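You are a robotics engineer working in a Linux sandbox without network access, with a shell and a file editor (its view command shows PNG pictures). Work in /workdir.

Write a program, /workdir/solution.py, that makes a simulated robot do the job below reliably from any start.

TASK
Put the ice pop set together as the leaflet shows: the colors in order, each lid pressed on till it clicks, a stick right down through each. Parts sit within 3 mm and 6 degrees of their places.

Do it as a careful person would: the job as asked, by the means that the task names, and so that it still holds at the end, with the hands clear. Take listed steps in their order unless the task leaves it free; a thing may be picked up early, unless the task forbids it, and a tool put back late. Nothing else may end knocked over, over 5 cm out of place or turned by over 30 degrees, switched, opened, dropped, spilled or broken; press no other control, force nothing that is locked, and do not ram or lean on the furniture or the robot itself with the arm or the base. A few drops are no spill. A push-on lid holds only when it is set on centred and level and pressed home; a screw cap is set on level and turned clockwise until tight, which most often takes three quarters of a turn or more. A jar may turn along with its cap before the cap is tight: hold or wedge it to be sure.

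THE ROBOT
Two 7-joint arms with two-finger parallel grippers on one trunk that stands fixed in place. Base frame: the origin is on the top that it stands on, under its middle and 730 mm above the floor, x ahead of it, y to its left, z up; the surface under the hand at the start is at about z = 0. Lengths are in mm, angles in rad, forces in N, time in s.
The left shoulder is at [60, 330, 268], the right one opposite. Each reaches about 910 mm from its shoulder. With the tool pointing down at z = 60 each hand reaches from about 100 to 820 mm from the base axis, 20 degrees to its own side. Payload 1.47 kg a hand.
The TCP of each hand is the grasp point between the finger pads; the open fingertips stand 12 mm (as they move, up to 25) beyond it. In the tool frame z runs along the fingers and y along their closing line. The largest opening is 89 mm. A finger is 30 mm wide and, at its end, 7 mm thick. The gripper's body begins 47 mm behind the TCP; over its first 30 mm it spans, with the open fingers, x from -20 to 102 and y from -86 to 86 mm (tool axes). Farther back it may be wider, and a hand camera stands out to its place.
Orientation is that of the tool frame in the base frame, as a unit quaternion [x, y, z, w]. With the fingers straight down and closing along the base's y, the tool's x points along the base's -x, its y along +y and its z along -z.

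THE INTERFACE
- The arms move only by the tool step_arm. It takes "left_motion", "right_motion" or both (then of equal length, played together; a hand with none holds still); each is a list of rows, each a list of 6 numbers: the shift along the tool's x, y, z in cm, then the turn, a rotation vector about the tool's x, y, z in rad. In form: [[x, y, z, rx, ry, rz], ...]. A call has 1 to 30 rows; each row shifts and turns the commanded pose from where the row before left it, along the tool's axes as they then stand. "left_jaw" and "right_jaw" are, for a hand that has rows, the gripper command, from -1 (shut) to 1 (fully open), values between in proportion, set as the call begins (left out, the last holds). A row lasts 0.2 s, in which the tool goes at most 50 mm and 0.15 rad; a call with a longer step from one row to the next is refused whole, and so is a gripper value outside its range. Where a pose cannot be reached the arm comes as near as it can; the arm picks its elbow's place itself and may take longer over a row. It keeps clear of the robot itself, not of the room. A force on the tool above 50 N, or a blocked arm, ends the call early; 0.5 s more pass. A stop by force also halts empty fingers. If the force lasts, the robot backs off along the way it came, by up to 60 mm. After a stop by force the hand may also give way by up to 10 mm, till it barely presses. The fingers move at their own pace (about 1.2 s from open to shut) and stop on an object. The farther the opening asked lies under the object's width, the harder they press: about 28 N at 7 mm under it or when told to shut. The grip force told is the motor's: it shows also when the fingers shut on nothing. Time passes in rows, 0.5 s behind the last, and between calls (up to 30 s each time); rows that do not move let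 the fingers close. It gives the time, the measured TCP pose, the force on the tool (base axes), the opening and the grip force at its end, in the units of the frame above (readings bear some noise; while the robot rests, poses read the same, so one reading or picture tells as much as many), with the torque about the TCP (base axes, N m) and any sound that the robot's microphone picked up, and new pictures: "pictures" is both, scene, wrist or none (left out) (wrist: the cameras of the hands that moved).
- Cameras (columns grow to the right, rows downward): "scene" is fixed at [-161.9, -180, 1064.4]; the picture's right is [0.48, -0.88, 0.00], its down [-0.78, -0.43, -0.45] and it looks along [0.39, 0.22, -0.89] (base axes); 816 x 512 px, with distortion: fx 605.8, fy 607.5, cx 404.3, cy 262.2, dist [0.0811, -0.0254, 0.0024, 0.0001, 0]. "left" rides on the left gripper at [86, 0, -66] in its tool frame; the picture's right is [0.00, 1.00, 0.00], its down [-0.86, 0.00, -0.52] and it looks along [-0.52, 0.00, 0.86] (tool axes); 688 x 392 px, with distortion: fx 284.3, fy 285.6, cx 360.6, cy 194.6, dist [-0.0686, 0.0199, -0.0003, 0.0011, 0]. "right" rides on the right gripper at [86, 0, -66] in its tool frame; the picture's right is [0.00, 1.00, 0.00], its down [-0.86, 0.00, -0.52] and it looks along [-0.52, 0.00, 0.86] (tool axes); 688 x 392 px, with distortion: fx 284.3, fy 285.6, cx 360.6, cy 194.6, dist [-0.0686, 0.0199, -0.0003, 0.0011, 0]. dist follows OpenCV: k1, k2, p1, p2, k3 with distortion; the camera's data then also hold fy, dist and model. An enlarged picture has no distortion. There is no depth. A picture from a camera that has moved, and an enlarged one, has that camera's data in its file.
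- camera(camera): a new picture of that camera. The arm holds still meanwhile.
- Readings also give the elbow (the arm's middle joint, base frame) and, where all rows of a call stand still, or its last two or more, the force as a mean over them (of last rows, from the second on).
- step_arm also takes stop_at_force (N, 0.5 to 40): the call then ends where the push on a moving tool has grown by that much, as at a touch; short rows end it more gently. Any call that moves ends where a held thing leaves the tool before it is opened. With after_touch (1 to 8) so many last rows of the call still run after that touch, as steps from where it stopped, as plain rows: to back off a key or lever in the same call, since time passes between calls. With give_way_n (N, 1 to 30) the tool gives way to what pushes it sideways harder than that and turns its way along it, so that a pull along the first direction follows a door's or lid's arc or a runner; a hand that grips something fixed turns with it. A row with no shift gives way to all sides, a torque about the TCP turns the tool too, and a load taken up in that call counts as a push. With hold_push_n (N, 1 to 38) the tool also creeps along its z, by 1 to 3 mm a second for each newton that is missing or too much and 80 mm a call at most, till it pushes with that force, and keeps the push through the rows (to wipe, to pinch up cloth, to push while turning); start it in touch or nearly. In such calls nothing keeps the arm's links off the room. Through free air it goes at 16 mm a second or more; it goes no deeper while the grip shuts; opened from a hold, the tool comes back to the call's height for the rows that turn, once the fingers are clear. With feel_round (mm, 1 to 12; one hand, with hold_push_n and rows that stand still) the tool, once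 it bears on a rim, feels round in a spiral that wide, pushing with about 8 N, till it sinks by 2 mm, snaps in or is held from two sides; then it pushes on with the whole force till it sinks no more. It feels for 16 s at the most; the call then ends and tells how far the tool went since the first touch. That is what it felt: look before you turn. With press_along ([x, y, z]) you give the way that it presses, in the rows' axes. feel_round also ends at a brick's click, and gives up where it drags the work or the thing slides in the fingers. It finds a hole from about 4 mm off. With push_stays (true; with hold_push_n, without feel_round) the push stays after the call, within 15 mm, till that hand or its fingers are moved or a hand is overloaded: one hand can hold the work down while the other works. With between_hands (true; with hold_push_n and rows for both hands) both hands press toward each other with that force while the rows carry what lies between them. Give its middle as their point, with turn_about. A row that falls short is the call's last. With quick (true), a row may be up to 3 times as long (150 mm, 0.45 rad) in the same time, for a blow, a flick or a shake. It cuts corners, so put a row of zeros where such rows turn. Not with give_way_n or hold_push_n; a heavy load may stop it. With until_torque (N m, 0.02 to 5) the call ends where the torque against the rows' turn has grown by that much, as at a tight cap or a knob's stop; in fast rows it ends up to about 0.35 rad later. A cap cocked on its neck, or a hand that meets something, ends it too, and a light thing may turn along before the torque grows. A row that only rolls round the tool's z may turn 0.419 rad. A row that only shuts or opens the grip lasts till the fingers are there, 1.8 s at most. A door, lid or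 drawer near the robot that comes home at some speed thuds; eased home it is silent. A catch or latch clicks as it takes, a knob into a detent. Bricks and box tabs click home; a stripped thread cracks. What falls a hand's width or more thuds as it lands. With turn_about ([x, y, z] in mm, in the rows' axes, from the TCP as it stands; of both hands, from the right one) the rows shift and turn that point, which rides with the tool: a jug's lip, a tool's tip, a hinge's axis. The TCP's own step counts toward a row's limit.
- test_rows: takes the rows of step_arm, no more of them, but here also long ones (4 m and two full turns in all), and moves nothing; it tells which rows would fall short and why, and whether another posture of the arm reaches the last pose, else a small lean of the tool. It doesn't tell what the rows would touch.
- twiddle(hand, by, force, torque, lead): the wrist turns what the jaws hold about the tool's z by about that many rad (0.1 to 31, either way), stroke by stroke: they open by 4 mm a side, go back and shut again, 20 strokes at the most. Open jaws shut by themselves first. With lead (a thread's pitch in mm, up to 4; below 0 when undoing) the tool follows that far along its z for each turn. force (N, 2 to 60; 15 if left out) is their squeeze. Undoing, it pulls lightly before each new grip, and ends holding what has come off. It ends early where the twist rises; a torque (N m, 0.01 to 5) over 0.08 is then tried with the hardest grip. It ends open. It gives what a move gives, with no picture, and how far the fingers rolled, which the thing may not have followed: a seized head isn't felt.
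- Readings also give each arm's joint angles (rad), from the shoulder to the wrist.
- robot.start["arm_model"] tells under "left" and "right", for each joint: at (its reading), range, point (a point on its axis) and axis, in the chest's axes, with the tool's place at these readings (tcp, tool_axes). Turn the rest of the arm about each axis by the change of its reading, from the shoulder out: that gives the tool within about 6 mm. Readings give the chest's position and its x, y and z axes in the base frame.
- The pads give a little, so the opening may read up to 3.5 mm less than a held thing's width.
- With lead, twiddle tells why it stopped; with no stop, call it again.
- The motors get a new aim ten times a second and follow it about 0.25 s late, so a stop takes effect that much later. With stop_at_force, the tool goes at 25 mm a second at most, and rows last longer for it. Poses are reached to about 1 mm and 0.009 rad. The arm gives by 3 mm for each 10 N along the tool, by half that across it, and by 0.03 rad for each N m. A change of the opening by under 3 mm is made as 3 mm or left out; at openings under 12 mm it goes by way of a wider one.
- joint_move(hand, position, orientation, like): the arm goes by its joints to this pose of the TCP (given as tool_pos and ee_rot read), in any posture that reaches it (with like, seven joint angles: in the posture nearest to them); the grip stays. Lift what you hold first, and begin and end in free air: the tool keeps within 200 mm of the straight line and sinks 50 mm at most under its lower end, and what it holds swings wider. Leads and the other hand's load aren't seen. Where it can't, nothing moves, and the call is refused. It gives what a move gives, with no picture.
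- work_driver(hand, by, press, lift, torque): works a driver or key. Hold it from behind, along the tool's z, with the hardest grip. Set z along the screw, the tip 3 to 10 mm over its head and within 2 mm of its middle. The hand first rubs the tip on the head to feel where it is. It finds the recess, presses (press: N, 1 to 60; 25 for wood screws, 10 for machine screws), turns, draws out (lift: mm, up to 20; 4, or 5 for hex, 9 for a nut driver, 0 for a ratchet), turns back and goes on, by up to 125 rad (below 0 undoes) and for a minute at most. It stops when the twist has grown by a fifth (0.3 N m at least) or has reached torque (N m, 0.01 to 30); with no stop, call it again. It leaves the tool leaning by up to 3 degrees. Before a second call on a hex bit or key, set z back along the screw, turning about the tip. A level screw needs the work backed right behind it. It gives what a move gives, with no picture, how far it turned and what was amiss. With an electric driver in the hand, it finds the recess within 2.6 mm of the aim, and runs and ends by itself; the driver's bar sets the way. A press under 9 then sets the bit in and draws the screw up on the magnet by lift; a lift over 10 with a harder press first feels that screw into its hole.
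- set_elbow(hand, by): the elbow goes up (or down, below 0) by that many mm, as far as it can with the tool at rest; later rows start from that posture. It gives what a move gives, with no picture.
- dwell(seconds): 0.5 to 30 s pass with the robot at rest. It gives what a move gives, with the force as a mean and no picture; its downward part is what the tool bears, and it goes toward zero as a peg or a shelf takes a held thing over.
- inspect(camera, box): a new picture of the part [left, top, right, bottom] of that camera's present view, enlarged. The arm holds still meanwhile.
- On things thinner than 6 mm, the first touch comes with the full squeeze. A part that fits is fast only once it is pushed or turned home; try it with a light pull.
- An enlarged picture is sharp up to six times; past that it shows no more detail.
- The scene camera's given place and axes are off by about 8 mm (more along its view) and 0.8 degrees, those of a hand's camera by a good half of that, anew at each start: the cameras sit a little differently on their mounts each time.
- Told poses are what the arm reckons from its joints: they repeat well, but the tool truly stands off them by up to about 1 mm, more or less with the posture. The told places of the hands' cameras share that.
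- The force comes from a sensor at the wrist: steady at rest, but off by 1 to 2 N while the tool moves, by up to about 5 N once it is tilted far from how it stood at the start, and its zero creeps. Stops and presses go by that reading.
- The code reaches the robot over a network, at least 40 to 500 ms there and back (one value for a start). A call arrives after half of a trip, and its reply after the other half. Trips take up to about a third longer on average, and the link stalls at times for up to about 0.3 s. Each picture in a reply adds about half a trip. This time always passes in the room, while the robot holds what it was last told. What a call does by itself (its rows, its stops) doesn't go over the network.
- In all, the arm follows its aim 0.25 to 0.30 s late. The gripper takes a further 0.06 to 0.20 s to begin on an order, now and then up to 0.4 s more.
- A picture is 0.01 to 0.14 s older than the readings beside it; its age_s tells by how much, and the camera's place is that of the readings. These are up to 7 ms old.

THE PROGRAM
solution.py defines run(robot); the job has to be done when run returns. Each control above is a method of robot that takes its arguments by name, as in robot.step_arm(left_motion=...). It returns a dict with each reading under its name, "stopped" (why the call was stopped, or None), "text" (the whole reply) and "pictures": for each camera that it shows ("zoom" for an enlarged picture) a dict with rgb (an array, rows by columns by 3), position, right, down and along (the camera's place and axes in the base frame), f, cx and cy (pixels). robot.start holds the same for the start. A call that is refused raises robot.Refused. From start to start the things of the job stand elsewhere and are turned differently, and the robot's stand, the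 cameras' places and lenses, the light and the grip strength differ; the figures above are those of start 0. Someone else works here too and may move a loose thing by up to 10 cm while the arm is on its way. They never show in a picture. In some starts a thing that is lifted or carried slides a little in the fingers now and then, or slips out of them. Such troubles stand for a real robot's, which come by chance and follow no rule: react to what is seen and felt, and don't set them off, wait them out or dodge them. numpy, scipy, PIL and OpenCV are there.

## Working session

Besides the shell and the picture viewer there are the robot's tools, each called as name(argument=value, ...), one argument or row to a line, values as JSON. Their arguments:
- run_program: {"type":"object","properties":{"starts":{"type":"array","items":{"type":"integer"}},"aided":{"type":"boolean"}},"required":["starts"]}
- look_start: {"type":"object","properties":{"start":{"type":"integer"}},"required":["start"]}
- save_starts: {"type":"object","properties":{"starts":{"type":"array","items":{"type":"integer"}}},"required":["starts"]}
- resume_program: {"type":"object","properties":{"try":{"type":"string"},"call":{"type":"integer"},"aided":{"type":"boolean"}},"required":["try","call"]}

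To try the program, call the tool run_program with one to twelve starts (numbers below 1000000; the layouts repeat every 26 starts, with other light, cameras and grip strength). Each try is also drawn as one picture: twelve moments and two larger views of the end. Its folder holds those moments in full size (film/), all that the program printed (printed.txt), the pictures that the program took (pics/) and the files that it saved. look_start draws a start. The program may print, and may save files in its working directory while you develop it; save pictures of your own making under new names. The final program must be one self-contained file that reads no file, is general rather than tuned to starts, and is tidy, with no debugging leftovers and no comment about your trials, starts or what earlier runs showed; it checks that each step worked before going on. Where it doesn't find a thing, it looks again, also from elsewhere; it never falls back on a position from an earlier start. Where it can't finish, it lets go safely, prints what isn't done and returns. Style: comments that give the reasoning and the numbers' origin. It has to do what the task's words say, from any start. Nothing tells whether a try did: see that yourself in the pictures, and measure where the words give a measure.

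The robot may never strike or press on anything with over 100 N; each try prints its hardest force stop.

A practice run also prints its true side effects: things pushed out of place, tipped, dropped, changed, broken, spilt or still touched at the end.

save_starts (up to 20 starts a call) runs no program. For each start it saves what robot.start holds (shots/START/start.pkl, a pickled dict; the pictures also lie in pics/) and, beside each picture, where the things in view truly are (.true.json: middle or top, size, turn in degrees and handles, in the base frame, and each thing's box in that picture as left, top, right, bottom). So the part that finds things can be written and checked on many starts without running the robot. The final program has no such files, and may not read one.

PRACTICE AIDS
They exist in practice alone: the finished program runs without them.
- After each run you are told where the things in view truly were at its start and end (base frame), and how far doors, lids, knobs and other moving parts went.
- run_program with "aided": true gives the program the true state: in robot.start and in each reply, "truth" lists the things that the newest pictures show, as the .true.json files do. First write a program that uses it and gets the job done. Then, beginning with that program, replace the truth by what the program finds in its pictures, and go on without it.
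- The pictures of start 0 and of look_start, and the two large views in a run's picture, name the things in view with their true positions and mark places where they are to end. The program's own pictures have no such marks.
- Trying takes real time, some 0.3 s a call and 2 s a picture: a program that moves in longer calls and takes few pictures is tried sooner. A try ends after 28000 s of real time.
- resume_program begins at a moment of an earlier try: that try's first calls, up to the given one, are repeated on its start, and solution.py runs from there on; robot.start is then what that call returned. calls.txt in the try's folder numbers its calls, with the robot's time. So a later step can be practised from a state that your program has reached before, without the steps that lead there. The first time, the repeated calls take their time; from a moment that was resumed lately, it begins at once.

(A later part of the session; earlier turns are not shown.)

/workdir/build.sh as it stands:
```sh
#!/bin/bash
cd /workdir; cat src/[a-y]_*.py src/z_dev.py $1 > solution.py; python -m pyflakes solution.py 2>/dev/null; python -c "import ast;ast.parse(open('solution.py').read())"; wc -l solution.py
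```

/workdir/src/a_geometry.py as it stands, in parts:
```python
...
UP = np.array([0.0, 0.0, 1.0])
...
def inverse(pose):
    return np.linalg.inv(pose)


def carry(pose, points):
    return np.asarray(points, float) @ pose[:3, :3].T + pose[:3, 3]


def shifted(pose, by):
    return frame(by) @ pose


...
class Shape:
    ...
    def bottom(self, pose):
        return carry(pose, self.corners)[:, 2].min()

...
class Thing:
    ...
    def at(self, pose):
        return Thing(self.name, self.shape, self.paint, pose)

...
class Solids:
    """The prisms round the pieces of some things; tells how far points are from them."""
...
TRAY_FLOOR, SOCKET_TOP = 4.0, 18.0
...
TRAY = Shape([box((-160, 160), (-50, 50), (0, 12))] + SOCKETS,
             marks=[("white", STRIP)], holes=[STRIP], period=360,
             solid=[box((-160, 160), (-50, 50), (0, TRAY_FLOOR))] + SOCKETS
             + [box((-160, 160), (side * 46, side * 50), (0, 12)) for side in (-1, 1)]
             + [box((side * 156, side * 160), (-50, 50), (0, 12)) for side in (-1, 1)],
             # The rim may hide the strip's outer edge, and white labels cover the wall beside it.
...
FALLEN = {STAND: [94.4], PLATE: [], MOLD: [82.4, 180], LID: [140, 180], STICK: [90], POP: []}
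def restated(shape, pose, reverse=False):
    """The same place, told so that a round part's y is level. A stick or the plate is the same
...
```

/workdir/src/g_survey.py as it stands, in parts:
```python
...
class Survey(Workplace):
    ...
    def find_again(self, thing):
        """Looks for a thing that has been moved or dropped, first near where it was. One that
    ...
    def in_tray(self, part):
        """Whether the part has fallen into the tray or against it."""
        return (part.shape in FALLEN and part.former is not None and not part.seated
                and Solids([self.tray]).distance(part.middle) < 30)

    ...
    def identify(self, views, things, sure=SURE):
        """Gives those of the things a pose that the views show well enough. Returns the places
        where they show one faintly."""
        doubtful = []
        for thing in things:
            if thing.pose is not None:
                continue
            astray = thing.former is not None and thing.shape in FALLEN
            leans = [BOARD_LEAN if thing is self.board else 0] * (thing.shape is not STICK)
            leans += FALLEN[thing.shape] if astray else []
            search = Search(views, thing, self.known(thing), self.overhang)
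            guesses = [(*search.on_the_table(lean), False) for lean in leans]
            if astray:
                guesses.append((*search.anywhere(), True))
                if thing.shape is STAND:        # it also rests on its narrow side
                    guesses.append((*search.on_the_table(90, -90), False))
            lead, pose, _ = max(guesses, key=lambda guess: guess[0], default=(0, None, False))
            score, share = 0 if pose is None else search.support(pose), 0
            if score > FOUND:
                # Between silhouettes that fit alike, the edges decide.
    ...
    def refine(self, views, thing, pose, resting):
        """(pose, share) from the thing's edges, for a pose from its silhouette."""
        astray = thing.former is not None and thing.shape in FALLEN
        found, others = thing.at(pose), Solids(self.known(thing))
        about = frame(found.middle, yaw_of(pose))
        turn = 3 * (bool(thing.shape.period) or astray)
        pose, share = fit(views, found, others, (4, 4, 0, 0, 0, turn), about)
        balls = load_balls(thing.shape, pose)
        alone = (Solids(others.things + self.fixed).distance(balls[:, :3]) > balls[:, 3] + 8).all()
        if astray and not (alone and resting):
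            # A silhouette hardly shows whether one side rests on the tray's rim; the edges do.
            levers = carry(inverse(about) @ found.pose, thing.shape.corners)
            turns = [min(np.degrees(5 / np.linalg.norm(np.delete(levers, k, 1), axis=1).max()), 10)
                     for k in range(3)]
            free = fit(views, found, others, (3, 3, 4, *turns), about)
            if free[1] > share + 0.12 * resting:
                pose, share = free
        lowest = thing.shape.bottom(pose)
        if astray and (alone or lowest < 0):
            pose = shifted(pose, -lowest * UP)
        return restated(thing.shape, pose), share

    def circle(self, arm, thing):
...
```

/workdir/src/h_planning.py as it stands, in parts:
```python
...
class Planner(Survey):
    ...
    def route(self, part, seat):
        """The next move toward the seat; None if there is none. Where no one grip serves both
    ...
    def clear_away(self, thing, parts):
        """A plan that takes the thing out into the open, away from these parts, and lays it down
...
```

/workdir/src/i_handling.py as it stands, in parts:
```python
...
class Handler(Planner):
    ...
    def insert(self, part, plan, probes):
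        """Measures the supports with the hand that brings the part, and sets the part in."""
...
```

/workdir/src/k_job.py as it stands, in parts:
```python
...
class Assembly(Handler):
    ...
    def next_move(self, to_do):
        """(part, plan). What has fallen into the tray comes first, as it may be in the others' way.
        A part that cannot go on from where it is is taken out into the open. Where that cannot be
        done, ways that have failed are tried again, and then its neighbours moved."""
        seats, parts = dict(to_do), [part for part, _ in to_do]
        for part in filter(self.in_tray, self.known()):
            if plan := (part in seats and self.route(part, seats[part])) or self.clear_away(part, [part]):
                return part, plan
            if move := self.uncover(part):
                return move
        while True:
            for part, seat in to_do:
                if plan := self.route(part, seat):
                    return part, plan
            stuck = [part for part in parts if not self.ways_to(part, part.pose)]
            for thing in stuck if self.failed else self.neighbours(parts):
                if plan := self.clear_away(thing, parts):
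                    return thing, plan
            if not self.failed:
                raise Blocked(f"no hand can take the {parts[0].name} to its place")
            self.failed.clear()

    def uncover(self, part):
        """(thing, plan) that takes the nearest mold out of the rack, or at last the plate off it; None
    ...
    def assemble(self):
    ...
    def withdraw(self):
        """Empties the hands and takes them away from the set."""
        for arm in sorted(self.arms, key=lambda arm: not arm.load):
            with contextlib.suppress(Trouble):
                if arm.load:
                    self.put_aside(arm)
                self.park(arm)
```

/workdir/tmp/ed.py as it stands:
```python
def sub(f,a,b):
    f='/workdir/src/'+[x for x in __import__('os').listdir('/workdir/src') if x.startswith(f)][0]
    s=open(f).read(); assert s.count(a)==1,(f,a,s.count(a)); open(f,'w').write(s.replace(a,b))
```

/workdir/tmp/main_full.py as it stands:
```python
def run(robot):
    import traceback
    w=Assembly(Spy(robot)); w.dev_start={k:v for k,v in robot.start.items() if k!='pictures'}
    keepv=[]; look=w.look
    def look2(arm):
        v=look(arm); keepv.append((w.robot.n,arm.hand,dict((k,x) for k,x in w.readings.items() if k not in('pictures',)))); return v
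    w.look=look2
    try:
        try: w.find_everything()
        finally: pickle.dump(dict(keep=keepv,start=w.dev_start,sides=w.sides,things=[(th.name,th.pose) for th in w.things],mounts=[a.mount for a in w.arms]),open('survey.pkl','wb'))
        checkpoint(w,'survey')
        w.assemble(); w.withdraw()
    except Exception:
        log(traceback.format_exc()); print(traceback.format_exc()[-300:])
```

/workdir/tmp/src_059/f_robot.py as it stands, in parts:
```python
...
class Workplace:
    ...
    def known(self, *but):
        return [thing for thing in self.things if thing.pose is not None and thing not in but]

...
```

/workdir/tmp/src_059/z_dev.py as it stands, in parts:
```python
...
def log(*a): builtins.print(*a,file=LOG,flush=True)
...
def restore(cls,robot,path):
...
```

```bash
cd /workdir && cp -r src tmp/src_063 && python - <<'E'
import sys; sys.path.insert(0,'tmp')
from ed import sub
sub('g','''        astray = thing.former is not None and thing.shape in FALLEN
        found, others = thing.at(pose), Solids(self.known(thing))
''','''        astray = thing.former is not None and thing.shape in FALLEN
        if astray and resting:
            pose = shifted(pose, -self.height_over_ground(thing, pose) * UP)
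        found, others = thing.at(pose), Solids(self.known(thing))
''')
sub('g','''        lowest = thing.shape.bottom(pose)
        if astray and (alone or lowest < 0):
            pose = shifted(pose, -lowest * UP)
        return restated(thing.shape, pose), share
''','''        if astray and ((lowest := self.height_over_ground(thing, pose)) < 0 or alone):
            pose = shifted(pose, -lowest * UP)
        return restated(thing.shape, pose), share

    def height_over_ground(self, part, pose):
        """How high the part would be, at that pose, over the table or the tray's floor."""
        corners = carry(pose, part.shape.corners)
        inside = (abs(carry(inverse(self.tray.pose), corners)) < TRAY.high - 4)[:, :2].all(1)
        return (corners[:, 2] - TRAY_FLOOR * inside).min()
''')
sub('k','''        for part in filter(self.in_tray, self.known()):
            if plan := (part in seats and self.route(part, seats[part])) or self.clear_away(part, [part]):
                return part, plan
            if move := self.uncover(part):
                return move
        while True:
            for part, seat in to_do:
''','''        while True:
            for part in filter(self.in_tray, self.known()):
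                if plan := (part in seats and self.route(part, seats[part])) or self.clear_away(part, [part]):
                    return part, plan
                if move := self.uncover(part):
                    return move
            for part, seat in to_do:
''')
E
awk 'length>110' src/[a-y]*.py; grep CHECKPOINT runs/063_start64/log.txt | sed -n 20,32p; sed -n 1,149p src/d_finding.py
```

```text
                note("measure", thing.name, "share", share, "pose", pose, "change", inverse(about) @ pose @ inverse(thing.pose) @ about)
        note("placed", part.name, "off seat", inverse(seat.pose) @ part.pose, "in tray", inverse(self.tray.pose) @ part.pose)
        note("PLAN", part.name, plan.arm.hand, "tilt", plan.grip.tilt, "width", plan.grip.width, "cost", plan.cost, "relay" * (not (plan.seat and plan.seat.supports)), plan.pick, plan.place)
CHECKPOINT 753 purple lid t 1179.3 cpu 147
CHECKPOINT 779 stick t 1217.8 cpu 149
CHECKPOINT 807 stick t 1259.7 cpu 151
CHECKPOINT 836 stick t 1300.3 cpu 152
CHECKPOINT 876 stick t 1372.6 cpu 157
CHECKPOINT 904 green mold t 1440.6 cpu 183
CHECKPOINT 931 purple mold t 1501.8 cpu 208
CHECKPOINT 954 yellow mold t 1556.8 cpu 233
CHECKPOINT 983 orange mold t 1622.5 cpu 257
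CHECKPOINT 1006 red mold t 1676.6 cpu 281
CHECKPOINT 1035 rack plate t 1746.5 cpu 308
CHECKPOINT 1047 stick t 1776.5 cpu 320
CHECKPOINT 1060 stick t 1807.1 cpu 333


# ---------------------------------------------------------------------------------------------
# Finding: patches of a part's paint suggest places, and its silhouette in all views decides
# ---------------------------------------------------------------------------------------------

class Search:
    """Looks for one thing in some views. What the known things cover tells nothing either way,
    unless its paint shows there: it may stand in front of them, or lie on them."""

    def __init__(self, views, thing, known, overhang):
        self.thing, self.overhang = thing, overhang
        # The robot and the leaflet may pass for any paint, and wood and warm colours for each other.
        alike = [None, "paper", thing.paint]
        alike += COLOURS[:3] * (thing.paint == "wood") + ("wood", "brown") * (thing.paint in COLOURS[:3])
        self.views = []
        for view in views:
            free, paint = view.clear.copy(), view.likeness(thing.paint)
            if thing.paint == "wood" and paint.any():       # so is the table's rim, 15 mm wide
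                pixels = np.argwhere(paint > 0)
                free[tuple(pixels.T)] &= overhang(view.onto(pixels[:, ::-1], 0), 22) == 0
            for other in known + view.robot:
                if view.window(other):
                    # A stick may lean by 12 mm in its hole, and must not be taken for another.
                    play = 12 * view.scale_at(other.middle) * (thing.shape is other.shape is STICK)
                    covered = cv2.dilate(view.draw(Shape(other.shape.pieces), other.pose), np.ones((3, 3)),
                                         iterations=int(view.focal[0] / 400 + play) + 2) > 0
                    if thing.shape in FALLEN and other.paint not in alike:
                        covered &= paint < 0.5
                    if thing.paint == "white" and other.shape is TRAY:
                        covered |= cv2.dilate(view.draw(STRIP_AND_LABELS, other.pose), np.ones((5, 5))) > 0
                    free &= ~covered
            self.views.append((view, free, paint * free))

    def overlap(self, pose, views=None):
        """The share that silhouette and paint have in common; less where little of it shows, or
        where it would stand out over the table's edge."""
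        shape, common, joint = self.thing.shape, 0.0, 0.0
        for view, free, paint in self.views if views is None else views:
            window = view.window(self.thing.at(pose), grow=0.6 if shape is BOARD else 0.2)
            if window:
                part = np.s_[window[1]:window[3], window[0]:window[2]]
                drawn = view.draw(shape, pose, window) * free[part]
                lit = shape.lit if lean_of(pose) < 45 else None
                due = drawn
                if lit:     # its shaded faces count for little
                    due = drawn * np.maximum(view.draw(lit, pose, window), 0.05 + 0.15 * paint[part])
                pixels = view.project(carry(pose, (lit if lit and shape is STAND else shape).corners))
                whole = cv2.contourArea(cv2.convexHull(pixels.astype(np.float32))) + 1
                common += (due * paint[part]).sum() / whole
                joint += (due + (1 - drawn) * paint[part]).sum() / whole
        overhang = self.overhang(carry(pose, shape.corners[::1 + len(shape.corners) // 20])).max()
        return common / (joint + 0.3) / (1 + (overhang / 100) ** 2)

    def support(self, pose):
        """Like the overlap, but half of it counts without the view that helps most, since a lit
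        patch can fool any one view."""
        without = min(self.overlap(pose, self.views[:k] + self.views[k + 1:]) for k in range(len(self.views)))
        return (self.overlap(pose) + without) / 2

    def patches(self):
        """Each view's patches of the paint that are of about the right size, by their middle pixels."""
        shape = self.thing.shape
        for entry in self.views:
            view, _, paint = entry
            patches = cv2.morphologyEx((paint > 0.5).astype(np.uint8), cv2.MORPH_CLOSE, np.ones((5, 5)))
            _, _, stats, centres = cv2.connectedComponentsWithStats(patches)
            for area, centre in zip(stats[1:, cv2.CC_STAT_AREA], centres[1:]):
                size = area / (shape.radius * view.scale_at(view.onto(centre, 20)[0])) ** 2
                if (0.015 if shape is STICK else 0.08) < size < 6:
                    yield entry, centre

    def guess(self, entry, at, lean, spin=0.0):
        """The pose with its middle there, that lean and that spin about its own z that best
        explains this one view."""
        shape = self.thing.shape
        turns = np.arange(0, 360 if lean % 180 else shape.period or 1, 6 if shape is STICK else 15)
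        return max((frame(at, turn, lean) @ frame(yaw=spin) @ frame(-shape.middle) for turn in turns),
                   key=lambda pose: self.overlap(pose, [entry]))

    def on_the_table(self, lean, spin=0.0):
        """(overlap, pose) of the likeliest place where it rests on the table with that lean and spin."""
        shape = self.thing.shape
        height = -shape.bottom(frame(pitch=lean) @ frame(yaw=spin) @ frame(-shape.middle))
        places = [(entry, entry[0].onto(centre, height)[0]) for entry, centre in self.patches()]
        guesses = [self.guess(entry, at, lean, spin) for entry, at in places if not self.overhang(at)]
        if shape is not BOARD:
            return self.best(guesses, 4)
        # A picture shows only a part of the leaflet, which hardly tells where it faces.
        middles = [frame(carry(guess, BOARD.middle)) for guess in guesses]
        return self.best([middle @ frame(yaw=turn) @ inverse(middle) @ guess
                          for middle, guess in zip(middles, guesses) for turn in range(0, 360, 45)], 12)

    def anywhere(self):
        """The same, but it may lean on other things or lie on them. The other views tell how far
        along its ray a patch is."""
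        blurred = [(view, cv2.GaussianBlur(paint, (0, 0), view.focal[0] / 75))
                   for view, _, paint in self.views]
        # Its middle may be as high as when it stands on a lid of the rack.
        heights = np.arange(3, 118 + self.thing.shape.middle[2], 5)
        places = []
        for entry, centre in self.patches():
            ray = entry[0].onto([centre] * len(heights), heights)
            support = sum(sample(paint, view.project(ray)[None])[0] for view, paint in blurred)
            at = np.average(ray, 0, np.exp(8 * support))
            if not self.overhang(at):
                places.append((support.max(), entry, at))
        places.sort(key=lambda place: -place[0])
        leans = range(0, 91, 15) if self.thing.shape in (STICK, PLATE) else range(0, 181, 20)
        return self.best([self.thing.former] + [self.guess(entry, at, lean) for _, entry, at in places[:6]
                                                for lean in leans], 7, propped=True)

    def end_for_end(self, pose, propped):
        """(overlap, pose) for a lying part that points the other way."""
        middle = frame(carry(pose, self.thing.shape.middle))
        return self.polish(middle @ frame(yaw=180) @ inverse(middle) @ pose, propped)

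    def best(self, guesses, count, propped=False):
        """Polishes so many of the best guesses that are unlike each other."""
        found = []
        scored = [(self.overlap(pose), pose) for pose in guesses]
        for score, pose in sorted(scored, key=lambda pair: -pair[0]):
            if len(found) < count and score > 0.1 and all(
                    distance(pose, other) > 20 or angle_between(pose, other) > 30 for _, other in found):
                found.append(self.polish(pose, propped))
        return max((pair for pair in found if not self.overhang(pair[1][:3, 3])), key=lambda pair: pair[0],
                   default=(0, None))

    def polish(self, pose, propped):
        """Slides and turns it on the table, and if propped also along and round its own axes, in
        ever smaller steps. With that freedom any pose fits a little better, which is taken off."""
        shape = self.thing.shape
        score = self.overlap(pose)
        sliding = [0, 1, 5] if shape.period or lean_of(pose) > 10 else [0, 1]
        step = max(shape.radius / 3, 12.0)
        while step > 1 - 0.5 * propped:
            steps = np.diag([step] * 3 + [np.degrees(step / shape.radius)] * 3)
            own = pose @ frame(shape.middle)
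            level = frame(own[:3, 3], yaw_of(pose))
            moves = [(level, steps[k]) for k in sliding] + [(own, change) for change in steps] * propped
            trials = [about @ screw(sign * change) @ inverse(about) @ pose
                      for about, change in moves for sign in (-1, 1)]
            trials = [shifted(trial, max(-shape.bottom(trial), 0) * UP) for trial in trials]
            better, moved = max(((self.overlap(trial), trial) for trial in trials), key=lambda pair: pair[0])
            if better > score + 1e-3:
                score, pose = better, moved
            else:
                step /= 2
        return score - 0.07 * propped, pose
```

```bash
cd /workdir && cat > tmp/main_r.py <<'E'
def run(robot):
    import traceback
    w=restore(Assembly,robot,'/workdir/runs/063_start64/cp_876.pkl')
    try:
        w.find_again([s for s in w.sticks if w.in_tray(s)][0])
        w.assemble(); w.withdraw()
    except Exception:
        log(traceback.format_exc()); print(traceback.format_exc()[-300:])
E
./build.sh tmp/main_r.py
```

```text
2601 solution.py
```

resume_program(
  try="063_start64",
  call=876,
)

```text
start 64: the program ran to its end; ended at 2347 s after 528 calls; force stops 0; side effects: none; picture: runs/064_start64/film.png
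truly, at the start (base frame, mm): drip tray middle [358.0, -146.0, 9.0], turned -49.0 degrees; end stand middle [158.0, 12.0, 41.0], turned 33.0 degrees; end stand middle [522.0, -48.0, 41.0], turned -154.0 degrees; rack plate middle [473.0, -100.0, 5.0], turned -42.0 degrees; red pop mold middle [139.0, -216.0, 40.0], turned -38.0 degrees; wooden stick middle [666.0, -200.0, 73.0], turned -31.0 degrees; orange pop mold middle [280.0, -306.0, 40.0], turned 68.0 degrees; wooden stick middle [697.0, -219.0, 73.0], turned -31.0 degrees; yellow pop mold middle [210.0, 145.0, 40.0], turned -104.0 degrees; wooden stick middle [728.0, -237.0, 73.0], turned -31.0 degrees; green pop mold middle [108.0, 127.0, 40.0], turned -9.0 degrees; wooden stick middle [759.0, -255.0, 73.0], turned -31.0 degrees; purple pop mold middle [22.0, -129.0, 40.0], turned 40.0 degrees; wooden stick middle [790.0, -274.0, 73.0], turned -31.0 degrees; red mold lid middle [521.0, -334.0, 12.0], turned -56.0 degrees; orange mold lid middle [483.0, -589.0, 12.0], turned 127.0 degrees
truly, at the end (base frame, mm): drip tray middle [358.0, -146.0, 9.0], turned -49.0 degrees; end stand middle [268.0, -42.0, 45.0], turned -49.0 degrees; end stand middle [449.0, -250.0, 45.0], turned -49.0 degrees; rack plate middle [359.0, -147.0, 77.0], turned -49.0 degrees; red pop mold middle [294.0, -72.0, 60.0], turned -54.0 degrees; wooden stick middle [294.0, -72.0, 92.0], turned -14.0 degrees; orange pop mold middle [327.0, -110.0, 60.0], turned 115.0 degrees; wooden stick middle [326.0, -110.0, 92.0], turned -6.0 degrees; yellow pop mold middle [359.0, -147.0, 60.0], turned 118.0 degrees; wooden stick middle [358.0, -147.0, 92.0], turned -45.0 degrees; green pop mold middle [392.0, -184.0, 60.0], turned -60.0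 degrees; wooden stick middle [392.0, -184.0, 92.0], turned 102.0 degrees; purple pop mold middle [423.0, -222.0, 60.0], turned 60.0 degrees; wooden stick middle [422.0, -223.0, 92.0], turned -19.0 degrees; red mold lid middle [294.0, -72.0, 103.0], turned 77.0 degrees; orange mold lid middle [327.0, -110.0, 103.0], turned -125.0 degrees
```

```bash
cd /workdir; python tmp/sm.py 064; grep -n "identify\|^fits" runs/064_start64/log.txt | cut -c1-200
```

```text
064_start64:  pM>~ gM>-30~ yM<~ oM<~ rM<~ rP>~ i<45~ rP> rM< oM< yM< gM>-30 pM> i<30! i>15
  SEEN right [1.29, 1.08] [1.07, 0.66] [1.98, 1.33] [2.32, -0.75] [2.65, -1.08] [4.0, 3.93, 4.0, 4.0, 4.0]
  NUDGE yellow lid right [-1.92, 0.52, -0.0] left [0.29, 0.22, -0.1] force [0.7, 0.4, -0.7]
  NUDGE green lid right [-0.79, 1.87, -0.0] left [-0.03, -0.35, -0.2] force [0.6, 0.0, -0.9]
  NUDGE purple lid right [-0.77, 2.26, -0.0] left [1.01, -0.13, -0.7] force [0.6, 0.3, -1.5]
  SEEN right [1.28, 1.08] [1.04, 0.68] [1.01, 0.3] [1.13, 0.49] [0.06, -0.83] [4.0, 3.97, 4.0, 3.94, 3.71]
  low: id stick 0.43/0.70; #1288 stick 0.36
   t 2313.7 cpu 209
16:fits 0.51 [429.3, -299.1, 7.0, 113.3, 90.0, 0.0] 0.70 0.40 [-56.3, -175.0, 2.4, -24.9, 62.8, -0.0] 0.31
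17:identify stick 0.43 0.70 [429.3, -299.1, 7.0, 113.3, 90.0, 0.0]
24:fits 0.83 [368.3, -151.6, 7.0, -67.5, 90.0, 0.0] 0.99 0.76 [419.3, -276.5, 8.6, 113.2, 87.6, -0.0] 0.98
25:identify stick 0.79 0.99 [368.3, -151.6, 7.0, -67.5, 90.0, 0.0]
```

```bash
cd /workdir && cp -r src tmp/src_064 && ./build.sh tmp/main_full.py
```

```text
2607 solution.py
```

run_program(
  starts=[113,114,115,116,117,118,119,120,121,122],
)

```text
start 113: the program ran to its end; ended at 1350 s after 749 calls; force stops 0; side effects: none; picture: runs/065_start113/film.png
truly, at the start (base frame, mm): drip tray middle [310.0, 60.0, 9.0], turned -90.0 degrees; end stand middle [322.0, 286.0, 41.0], turned 121.0 degrees; end stand middle [135.0, 241.0, 41.0], turned -82.0 degrees; rack plate middle [466.0, 76.0, 5.0], turned -83.0 degrees; red pop mold middle [216.0, 483.0, 40.0], turned 17.0 degrees; wooden stick middle [475.0, -174.0, 73.0], turned -117.0 degrees; orange pop mold middle [346.0, 535.0, 40.0], turned -66.0 degrees; wooden stick middle [459.0, -206.0, 73.0], turned -117.0 degrees; yellow pop mold middle [231.0, 347.0, 40.0], turned 59.0 degrees; wooden stick middle [442.0, -238.0, 73.0], turned -117.0 degrees; green pop mold middle [427.0, 327.0, 40.0], turned -165.0 degrees; wooden stick middle [426.0, -270.0, 73.0], turned -117.0 degrees; purple pop mold middle [513.0, 346.0, 40.0], turned 76.0 degrees; wooden stick middle [409.0, -302.0, 73.0], turned -117.0 degrees; red mold lid middle [308.0, -193.0, 12.0], turned -92.0 degrees; orange mold lid middle [199.0, -201.0, 12.0], turned -53.0 degrees
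truly, at the end (base frame, mm): drip tray middle [310.0, 60.0, 9.0], turned -90.0 degrees; end stand middle [310.0, 198.0, 45.0], turned 90.0 degrees; end stand middle [310.0, -78.0, 45.0], turned -90.0 degrees; rack plate middle [310.0, 60.0, 77.0], turned -90.0 degrees; red pop mold middle [310.0, 160.0, 60.0], turned -74.0 degrees; wooden stick middle [309.0, -41.0, 92.0], turned -90.0 degrees; orange pop mold middle [310.0, 109.0, 60.0], turned 174.0 degrees; wooden stick middle [310.0, 11.0, 92.0], turned -115.0 degrees; yellow pop mold middle [310.0, 59.0, 60.0], turned 151.0 degrees; wooden stick middle [310.0, 59.0, 92.0], turned -120.0 degrees; green pop mold middle [310.0, 10.0, 60.0], turned 106.0 degrees; wooden stick middle [310.0, 109.0, 92.0], turned -119.0 degrees; purple pop mold middle [309.0, -41.0, 60.0], turned 15.0 degrees; wooden stick middle [310.0, 159.0, 92.0], turned -120.0 degrees; red mold lid middle [310.0, 160.0, 103.0], turned -75.0 degrees; orange mold lid middle [310.0, 109.0, 103.0], turned 53.0 degrees

start 114: the program ran to its end; ended at 1171 s after 813 calls; force stops 0; side effects: none; picture: runs/065_start114/film.png
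truly, at the start (base frame, mm): drip tray middle [356.0, -145.0, 9.0], turned -91.0 degrees; end stand middle [467.0, -72.0, 41.0], turned 34.0 degrees; rack plate middle [112.0, -112.0, 5.0], turned -93.0 degrees; red pop mold middle [463.0, 17.0, 40.0], turned -172.0 degrees; wooden stick middle [417.0, -399.0, 73.0], turned -81.0 degrees; orange pop mold middle [451.0, 98.0, 40.0], turned 75.0 degrees; wooden stick middle [422.0, -434.0, 73.0], turned -81.0 degrees; wooden stick middle [428.0, -470.0, 73.0], turned -81.0 degrees; green pop mold middle [492.0, 238.0, 40.0], turned -139.0 degrees; wooden stick middle [433.0, -506.0, 73.0], turned -81.0 degrees; purple pop mold middle [328.0, 185.0, 40.0], turned 156.0 degrees; wooden stick middle [439.0, -541.0, 73.0], turned -81.0 degrees; red mold lid middle [294.0, -384.0, 12.0], turned -92.0 degrees; orange mold lid middle [181.0, -540.0, 12.0], turned -89.0 degrees; yellow mold lid middle [309.0, -452.0, 12.0], turned -111.0 degrees; green mold lid middle [225.0, -410.0, 12.0], turned 114.0 degrees
truly, at the end (base frame, mm): drip tray middle [356.0, -145.0, 9.0], turned -91.0 degrees; end stand middle [354.0, -283.0, 45.0], turned 89.0 degrees; end stand middle [357.0, -7.0, 45.0], turned 89.0 degrees; rack plate middle [356.0, -145.0, 77.0], turned -91.0 degrees; red pop mold middle [355.0, -44.0, 60.0], turned 168.0 degrees; wooden stick middle [355.0, -245.0, 92.0], turned -47.0 degrees; orange pop mold middle [356.0, -95.0, 60.0], turned 51.0 degrees; wooden stick middle [354.0, -196.0, 92.0], turned -75.0 degrees; yellow pop mold middle [356.0, -144.0, 60.0], turned 151.0 degrees; wooden stick middle [356.0, -145.0, 92.0], turned -61.0 degrees; green pop mold middle [355.0, -196.0, 60.0], turned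 148.0 degrees; wooden stick middle [355.0, -95.0, 92.0], turned -62.0 degrees; purple pop mold middle [355.0, -244.0, 60.0], turned 123.0 degrees; wooden stick middle [355.0, -45.0, 92.0], turned -63.0 degrees; red mold lid middle [355.0, -44.0, 103.0], turned 20.0 degrees; orange mold lid middle [356.0, -95.0, 103.0], turned 10.0 degrees

start 115: the program ran to its end; ended at 1299 s after 874 calls; force stops 0; side effects: none; picture: runs/065_start115/film.png
truly, at the start (base frame, mm): drip tray middle [238.0, -47.0, 9.0], turned 99.0 degrees; end stand middle [407.0, 264.0, 41.0], turned -60.0 degrees; end stand middle [72.0, 244.0, 41.0], turned 60.0 degrees; rack plate middle [453.0, 35.0, 5.0], turned 90.0 degrees; red pop mold middle [248.0, 224.0, 40.0], turned -77.0 degrees; wooden stick middle [423.0, -306.0, 73.0], turned -97.0 degrees; orange pop mold middle [310.0, 325.0, 40.0], turned -53.0 degrees; wooden stick middle [419.0, -342.0, 73.0], turned -97.0 degrees; yellow pop mold middle [86.0, 92.0, 40.0], turned 169.0 degrees; wooden stick middle [414.0, -377.0, 73.0], turned -97.0 degrees; green pop mold middle [178.0, 354.0, 40.0], turned 112.0 degrees; wooden stick middle [410.0, -413.0, 73.0], turned -97.0 degrees; purple pop mold middle [333.0, 189.0, 40.0], turned 17.0 degrees; wooden stick middle [405.0, -449.0, 73.0], turned -97.0 degrees; red mold lid middle [427.0, -243.0, 12.0], turned -89.0 degrees; orange mold lid middle [329.0, -503.0, 12.0], turned -2.0 degrees
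truly, at the end (base frame, mm): drip tray middle [239.0, -47.0, 9.0], turned 99.0 degrees; end stand middle [261.0, -183.0, 45.0], turned -81.0 degrees; end stand middle [217.0, 90.0, 45.0], turned 99.0 degrees; rack plate middle [239.0, -46.0, 77.0], turned 99.0 degrees; wooden stick middle [224.0, 51.0, 92.0], turned -33.0 degrees; orange pop mold middle [246.0, -95.0, 60.0], turned -32.0 degrees; wooden stick middle [231.0, 2.0, 92.0], turned -97.0 degrees; yellow pop mold middle [238.0, -46.0, 60.0], turned 135.0 degrees; wooden stick middle [238.0, -46.0, 92.0], turned -96.0 degrees; green pop mold middle [231.0, 2.0, 60.0], turned 47.0 degrees; wooden stick middle [246.0, -96.0, 92.0], turned -95.0 degrees; purple pop mold middle [224.0, 52.0, 60.0], turned 56.0 degrees; wooden stick middle [255.0, -146.0, 92.0], turned -110.0 degrees; red mold lid middle [255.0, -146.0, 103.0], turned -104.0 degrees; orange mold lid middle [246.0, -95.0, 103.0], turned 120.0 degrees; yellow mold lid middle [238.0, -46.0, 103.0], turned 32.0 degrees

start 116: the program ran to its end; ended at 1175 s after 799 calls; force stops 0; side effects: none; picture: runs/065_start116/film.png
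truly, at the start (base frame, mm): drip tray middle [358.0, -146.0, 9.0], turned -49.0 degrees; end stand middle [158.0, 12.0, 41.0], turned 33.0 degrees; end stand middle [522.0, -48.0, 41.0], turned -154.0 degrees; rack plate middle [473.0, -100.0, 5.0], turned -42.0 degrees; red pop mold middle [139.0, -216.0, 40.0], turned -38.0 degrees; wooden stick middle [666.0, -200.0, 73.0], turned -31.0 degrees; orange pop mold middle [280.0, -306.0, 40.0], turned 68.0 degrees; wooden stick middle [697.0, -219.0, 73.0], turned -31.0 degrees; yellow pop mold middle [210.0, 145.0, 40.0], turned -104.0 degrees; wooden stick middle [728.0, -237.0, 73.0], turned -31.0 degrees; green pop mold middle [108.0, 127.0, 40.0], turned -9.0 degrees; wooden stick middle [759.0, -255.0, 73.0], turned -31.0 degrees; purple pop mold middle [22.0, -129.0, 40.0], turned 40.0 degrees; wooden stick middle [790.0, -274.0, 73.0], turned -31.0 degrees; red mold lid middle [521.0, -334.0, 12.0], turned -56.0 degrees; orange mold lid middle [483.0, -589.0, 12.0], turned 127.0 degrees
truly, at the end (base frame, mm): drip tray middle [358.0, -145.0, 9.0], turned -49.0 degrees; end stand middle [268.0, -41.0, 45.0], turned -49.0 degrees; end stand middle [449.0, -250.0, 45.0], turned -49.0 degrees; rack plate middle [358.0, -145.0, 77.0], turned -49.0 degrees; red pop mold middle [292.0, -70.0, 60.0], turned -60.0 degrees; wooden stick middle [423.0, -221.0, 92.0], turned -18.0 degrees; orange pop mold middle [325.0, -108.0, 60.0], turned 85.0 degrees; wooden stick middle [390.0, -182.0, 92.0], turned -33.0 degrees; yellow pop mold middle [358.0, -145.0, 60.0], turned 147.0 degrees; wooden stick middle [357.0, -145.0, 92.0], turned -16.0 degrees; green pop mold middle [391.0, -182.0, 60.0], turned -57.0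 degrees; wooden stick middle [326.0, -107.0, 92.0], turned -14.0 degrees; purple pop mold middle [423.0, -221.0, 60.0], turned 156.0 degrees; wooden stick middle [292.0, -71.0, 92.0], turned -19.0 degrees; red mold lid middle [292.0, -70.0, 103.0], turned 17.0 degrees; orange mold lid middle [325.0, -108.0, 103.0], turned -156.0 degrees

start 117: the program ran to its end; ended at 1460 s after 808 calls; force stops 0; side effects: none; picture: runs/065_start117/film.png
truly, at the start (base frame, mm): drip tray middle [200.0, -12.0, 9.0], turned -67.0 degrees; end stand middle [373.0, 216.0, 41.0], turned 168.0 degrees; end stand middle [289.0, 358.0, 41.0], turned -101.0 degrees; rack plate middle [393.0, -39.0, 5.0], turned -80.0 degrees; red pop mold middle [454.0, 282.0, 40.0], turned 3.0 degrees; wooden stick middle [413.0, -238.0, 73.0], turned -83.0 degrees; wooden stick middle [417.0, -274.0, 73.0], turned -83.0 degrees; yellow pop mold middle [319.0, 443.0, 40.0], turned 115.0 degrees; wooden stick middle [421.0, -310.0, 73.0], turned -83.0 degrees; green pop mold middle [155.0, 398.0, 40.0], turned 141.0 degrees; wooden stick middle [425.0, -345.0, 73.0], turned -83.0 degrees; purple pop mold middle [246.0, 197.0, 40.0], turned 74.0 degrees; wooden stick middle [429.0, -381.0, 73.0], turned -83.0 degrees; red mold lid middle [328.0, -257.0, 12.0], turned -120.0 degrees; orange mold lid middle [300.0, -529.0, 12.0], turned 180.0 degrees; yellow mold lid middle [218.0, -320.0, 12.0], turned -93.0 degrees
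truly, at the end (base frame, mm): drip tray middle [200.0, -12.0, 9.0], turned -67.0 degrees; end stand middle [254.0, -138.0, 45.0], turned -67.0 degrees; end stand middle [145.0, 115.0, 45.0], turned -67.0 degrees; rack plate middle [199.0, -12.0, 77.0], turned -67.0 degrees; red pop mold middle [160.0, 80.0, 60.0], turned -60.0 degrees; wooden stick middle [238.0, -102.0, 92.0], turned -35.0 degrees; orange pop mold middle [179.0, 34.0, 60.0], turned -139.0 degrees; wooden stick middle [220.0, -56.0, 92.0], turned -36.0 degrees; yellow pop mold middle [199.0, -13.0, 60.0], turned 18.0 degrees; wooden stick middle [199.0, -13.0, 92.0], turned -37.0 degrees; green pop mold middle [220.0, -56.0, 60.0], turned 31.0 degrees; wooden stick middle [178.0, 34.0, 92.0], turned -36.0 degrees; purple pop mold middle [238.0, -103.0, 60.0], turned 110.0 degrees; wooden stick middle [160.0, 79.0, 92.0], turned -37.0 degrees; red mold lid middle [160.0, 80.0, 103.0], turned -47.0 degrees; orange mold lid middle [179.0, 34.0, 103.0], turned -23.0 degrees

start 118: the program ran to its end; ended at 1240 s after 859 calls; force stops 0; side effects: none; picture: runs/065_start118/film.png
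truly, at the start (base frame, mm): drip tray middle [303.0, 174.0, 9.0], turned 97.0 degrees; end stand middle [316.0, 400.0, 41.0], turned -141.0 degrees; end stand middle [97.0, 444.0, 41.0], turned 177.0 degrees; rack plate middle [445.0, 130.0, 5.0], turned -96.0 degrees; red pop mold middle [240.0, 544.0, 40.0], turned 123.0 degrees; wooden stick middle [449.0, -71.0, 73.0], turned -99.0 degrees; orange pop mold middle [97.0, 563.0, 40.0], turned 152.0 degrees; wooden stick middle [443.0, -106.0, 73.0], turned -99.0 degrees; yellow pop mold middle [511.0, 418.0, 40.0], turned 121.0 degrees; wooden stick middle [437.0, -142.0, 73.0], turned -99.0 degrees; green pop mold middle [395.0, 586.0, 40.0], turned -123.0 degrees; wooden stick middle [432.0, -177.0, 73.0], turned -99.0 degrees; purple pop mold middle [433.0, 508.0, 40.0], turned -136.0 degrees; wooden stick middle [426.0, -213.0, 73.0], turned -99.0 degrees; red mold lid middle [342.0, -118.0, 12.0], turned -93.0 degrees; orange mold lid middle [115.0, -131.0, 12.0], turned -169.0 degrees
truly, at the end (base frame, mm): drip tray middle [305.0, 173.0, 9.0], turned 96.0 degrees; end stand middle [320.0, 36.0, 45.0], turned 96.0 degrees; end stand middle [290.0, 311.0, 45.0], turned 96.0 degrees; rack plate middle [305.0, 173.0, 77.0], turned -84.0 degrees; red pop mold middle [316.0, 73.0, 60.0], turned 24.0 degrees; wooden stick middle [295.0, 272.0, 92.0], turned -70.0 degrees; orange pop mold middle [311.0, 123.0, 60.0], turned 22.0 degrees; wooden stick middle [300.0, 224.0, 91.0], turned -105.0 degrees; yellow pop mold middle [305.0, 174.0, 60.0], turned 35.0 degrees; wooden stick middle [304.0, 174.0, 92.0], turned -88.0 degrees; green pop mold middle [300.0, 223.0, 60.0], turned 170.0 degrees; wooden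 stick middle [310.0, 123.0, 92.0], turned -99.0 degrees; purple pop mold middle [295.0, 272.0, 60.0], turned 171.0 degrees; wooden stick middle [316.0, 73.0, 92.0], turned -97.0 degrees; red mold lid middle [316.0, 73.0, 103.0], turned -58.0 degrees; orange mold lid middle [311.0, 123.0, 103.0], turned -87.0 degrees

start 119: the program ran to its end; ended at 2020 s after 1227 calls; force stops 0; side effects: none; picture: runs/065_start119/film.png
truly, at the start (base frame, mm): drip tray middle [293.0, 56.0, 9.0], turned -84.0 degrees; end stand middle [500.0, 355.0, 41.0], turned 26.0 degrees; rack plate middle [434.0, 108.0, 5.0], turned 86.0 degrees; red pop mold middle [161.0, 226.0, 40.0], turned -175.0 degrees; wooden stick middle [466.0, -106.0, 73.0], turned -106.0 degrees; orange pop mold middle [91.0, 456.0, 40.0], turned -168.0 degrees; wooden stick middle [456.0, -141.0, 73.0], turned -106.0 degrees; yellow pop mold middle [369.0, 339.0, 40.0], turned 84.0 degrees; wooden stick middle [446.0, -175.0, 73.0], turned -106.0 degrees; green pop mold middle [296.0, 271.0, 40.0], turned 89.0 degrees; wooden stick middle [436.0, -210.0, 73.0], turned -106.0 degrees; purple pop mold middle [385.0, 469.0, 40.0], turned 156.0 degrees; wooden stick middle [426.0, -244.0, 73.0], turned -106.0 degrees; red mold lid middle [305.0, -221.0, 12.0], turned -68.0 degrees; orange mold lid middle [141.0, -423.0, 12.0], turned 154.0 degrees; yellow mold lid middle [329.0, -314.0, 12.0], turned -95.0 degrees
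truly, at the end (base frame, mm): drip tray middle [295.0, 57.0, 9.0], turned -84.0 degrees; end stand middle [310.0, -81.0, 45.0], turned -84.0 degrees; end stand middle [282.0, 194.0, 45.0], turned 96.0 degrees; rack plate middle [296.0, 56.0, 77.0], turned 96.0 degrees; red pop mold middle [288.0, 155.0, 60.0], turned -156.0 degrees; wooden stick middle [308.0, -42.0, 92.0], turned -89.0 degrees; orange pop mold middle [293.0, 105.0, 60.0], turned 24.0 degrees; wooden stick middle [302.0, 7.0, 92.0], turned -116.0 degrees; yellow pop mold middle [296.0, 55.0, 60.0], turned 22.0 degrees; wooden stick middle [296.0, 55.0, 92.0], turned -113.0 degrees; green pop mold middle [302.0, 7.0, 60.0], turned 111.0 degrees; wooden stick middle [292.0, 104.0, 92.0], turned -121.0 degrees; purple pop mold middle [308.0, -42.0, 60.0], turned 53.0 degrees; wooden stick middle [287.0, 156.0, 91.0], turned -111.0 degrees; red mold lid middle [288.0, 155.0, 103.0], turned -64.0 degrees; orange mold lid middle [293.0, 105.0, 103.0], turned -152.0 degrees
in centre_molds
    raise Trouble("off their middles: " + ", ".join(
        f"the {self.molds[k].name} by {np.linalg.norm(way):.1f} mm" for k, way in off))
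<run_path>.Trouble: off their middles: the red mold by 2.9 mm, the orange mold by 3.4 mm, the yellow mold by 2.2 mm, the purple mold by 2.4 mm

start 120: the program ran to its end; ended at 1207 s after 804 calls; force stops 0; side effects: none; picture: runs/065_start120/film.png
truly, at the start (base frame, mm): drip tray middle [297.0, 119.0, 9.0], turned -101.0 degrees; end stand middle [346.0, 355.0, 41.0], turned -44.0 degrees; end stand middle [553.0, 415.0, 41.0], turned -17.0 degrees; rack plate middle [420.0, 160.0, 5.0], turned -90.0 degrees; red pop mold middle [244.0, 465.0, 40.0], turned 102.0 degrees; wooden stick middle [381.0, -95.0, 73.0], turned -91.0 degrees; orange pop mold middle [169.0, 242.0, 40.0], turned -170.0 degrees; wooden stick middle [380.0, -131.0, 73.0], turned -91.0 degrees; yellow pop mold middle [176.0, 585.0, 40.0], turned -122.0 degrees; wooden stick middle [380.0, -167.0, 73.0], turned -91.0 degrees; green pop mold middle [494.0, 142.0, 40.0], turned -99.0 degrees; wooden stick middle [380.0, -203.0, 73.0], turned -91.0 degrees; purple pop mold middle [433.0, 417.0, 40.0], turned -27.0 degrees; wooden stick middle [379.0, -239.0, 73.0], turned -91.0 degrees; red mold lid middle [281.0, -98.0, 12.0], turned -111.0 degrees; yellow mold lid middle [54.0, -137.0, 12.0], turned -84.0 degrees
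truly, at the end (base frame, mm): drip tray middle [297.0, 118.0, 9.0], turned -101.0 degrees; end stand middle [271.0, -17.0, 45.0], turned -101.0 degrees; end stand middle [323.0, 253.0, 45.0], turned -101.0 degrees; rack plate middle [296.0, 117.0, 77.0], turned 79.0 degrees; red pop mold middle [316.0, 216.0, 60.0], turned 59.0 degrees; wooden stick middle [278.0, 20.0, 92.0], turned -86.0 degrees; orange pop mold middle [305.0, 166.0, 60.0], turned 133.0 degrees; wooden stick middle [287.0, 70.0, 92.0], turned -53.0 degrees; yellow pop mold middle [295.0, 118.0, 60.0], turned 124.0 degrees; wooden stick middle [295.0, 118.0, 92.0], turned -39.0 degrees; green pop mold middle [287.0, 69.0, 60.0], turned -124.0 degrees; wooden stick middle [305.0, 166.0, 92.0], turned -26.0 degrees; purple pop mold middle [278.0, 20.0, 60.0], turned -83.0 degrees; wooden stick middle [316.0, 216.0, 92.0], turned -118.0 degrees; red mold lid middle [316.0, 216.0, 103.0], turned -80.0 degrees; orange mold lid middle [305.0, 166.0, 103.0], turned -167.0 degrees

start 121: the program ran to its end; ended at 1191 s after 844 calls; force stops 0; side effects: none; picture: runs/065_start121/film.png
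truly, at the start (base frame, mm): drip tray middle [303.0, -24.0, 9.0], turned -86.0 degrees; end stand middle [472.0, 229.0, 41.0], turned -130.0 degrees; rack plate middle [464.0, -19.0, 5.0], turned -85.0 degrees; red pop mold middle [344.0, 420.0, 40.0], turned -61.0 degrees; wooden stick middle [492.0, -218.0, 73.0], turned -112.0 degrees; orange pop mold middle [186.0, -18.0, 40.0], turned -51.0 degrees; wooden stick middle [478.0, -251.0, 73.0], turned -112.0 degrees; yellow pop mold middle [269.0, 192.0, 40.0], turned 109.0 degrees; wooden stick middle [465.0, -285.0, 73.0], turned -112.0 degrees; green pop mold middle [258.0, 342.0, 40.0], turned 104.0 degrees; wooden stick middle [451.0, -318.0, 73.0], turned -112.0 degrees; purple pop mold middle [165.0, 179.0, 40.0], turned 78.0 degrees; wooden stick middle [438.0, -351.0, 73.0], turned -112.0 degrees; red mold lid middle [303.0, -309.0, 12.0], turned -86.0 degrees; orange mold lid middle [152.0, -446.0, 12.0], turned 144.0 degrees; yellow mold lid middle [200.0, -287.0, 12.0], turned -81.0 degrees
truly, at the end (base frame, mm): drip tray middle [302.0, -24.0, 9.0], turned -85.0 degrees; end stand middle [291.0, 114.0, 45.0], turned -86.0 degrees; end stand middle [313.0, -161.0, 45.0], turned 94.0 degrees; rack plate middle [302.0, -24.0, 77.0], turned -86.0 degrees; red pop mold middle [294.0, 75.0, 60.0], turned -130.0 degrees; wooden stick middle [309.0, -124.0, 92.0], turned -87.0 degrees; orange pop mold middle [297.0, 27.0, 60.0], turned -63.0 degrees; wooden stick middle [305.0, -74.0, 92.0], turned -117.0 degrees; yellow pop mold middle [301.0, -23.0, 60.0], turned 128.0 degrees; wooden stick middle [301.0, -24.0, 92.0], turned -116.0 degrees; green pop mold middle [305.0, -73.0, 60.0], turned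 63.0 degrees; wooden stick middle [297.0, 27.0, 92.0], turned -117.0 degrees; purple pop mold middle [310.0, -124.0, 60.0], turned -170.0 degrees; wooden stick middle [293.0, 75.0, 92.0], turned -115.0 degrees; red mold lid middle [294.0, 75.0, 103.0], turned -108.0 degrees; orange mold lid middle [297.0, 27.0, 103.0], turned -108.0 degrees

start 122: the program ran to its end; ended at 1519 s after 794 calls; force stops 0; side effects: none; picture: runs/065_start122/film.png
truly, at the start (base frame, mm): drip tray middle [382.0, -154.0, 9.0], turned -46.0 degrees; end stand middle [45.0, -151.0, 41.0], turned -47.0 degrees; rack plate middle [460.0, -84.0, 5.0], turned -43.0 degrees; red pop mold middle [197.0, 62.0, 40.0], turned -26.0 degrees; wooden stick middle [616.0, -258.0, 73.0], turned -51.0 degrees; orange pop mold middle [198.0, -150.0, 40.0], turned 26.0 degrees; wooden stick middle [639.0, -286.0, 73.0], turned -51.0 degrees; yellow pop mold middle [137.0, 174.0, 40.0], turned -92.0 degrees; wooden stick middle [661.0, -314.0, 73.0], turned -51.0 degrees; green pop mold middle [299.0, 180.0, 40.0], turned 128.0 degrees; wooden stick middle [684.0, -343.0, 73.0], turned -51.0 degrees; purple pop mold middle [113.0, -195.0, 40.0], turned -147.0 degrees; wooden stick middle [706.0, -371.0, 73.0], turned -51.0 degrees; red mold lid middle [561.0, -343.0, 12.0], turned -75.0 degrees; orange mold lid middle [547.0, -561.0, 12.0], turned -16.0 degrees; yellow mold lid middle [414.0, -505.0, 12.0], turned -175.0 degrees
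truly, at the end (base frame, mm): drip tray middle [382.0, -155.0, 9.0], turned -46.0 degrees; end stand middle [478.0, -254.0, 45.0], turned -46.0 degrees; end stand middle [286.0, -55.0, 45.0], turned 134.0 degrees; rack plate middle [382.0, -155.0, 77.0], turned -46.0 degrees; red pop mold middle [313.0, -83.0, 60.0], turned -92.0 degrees; wooden stick middle [452.0, -227.0, 91.0], turned -32.0 degrees; orange pop mold middle [349.0, -119.0, 60.0], turned 47.0 degrees; wooden stick middle [416.0, -190.0, 92.0], turned -27.0 degrees; yellow pop mold middle [382.0, -154.0, 60.0], turned -87.0 degrees; wooden stick middle [381.0, -154.0, 92.0], turned -28.0 degrees; green pop mold middle [416.0, -190.0, 60.0], turned 79.0 degrees; wooden stick middle [348.0, -119.0, 92.0], turned -16.0 degrees; purple pop mold middle [451.0, -226.0, 60.0], turned 88.0 degrees; wooden stick middle [313.0, -83.0, 92.0], turned -14.0 degrees; red mold lid middle [313.0, -83.0, 103.0], turned -94.0 degrees; orange mold lid middle [349.0, -119.0, 103.0], turned 60.0 degrees
```

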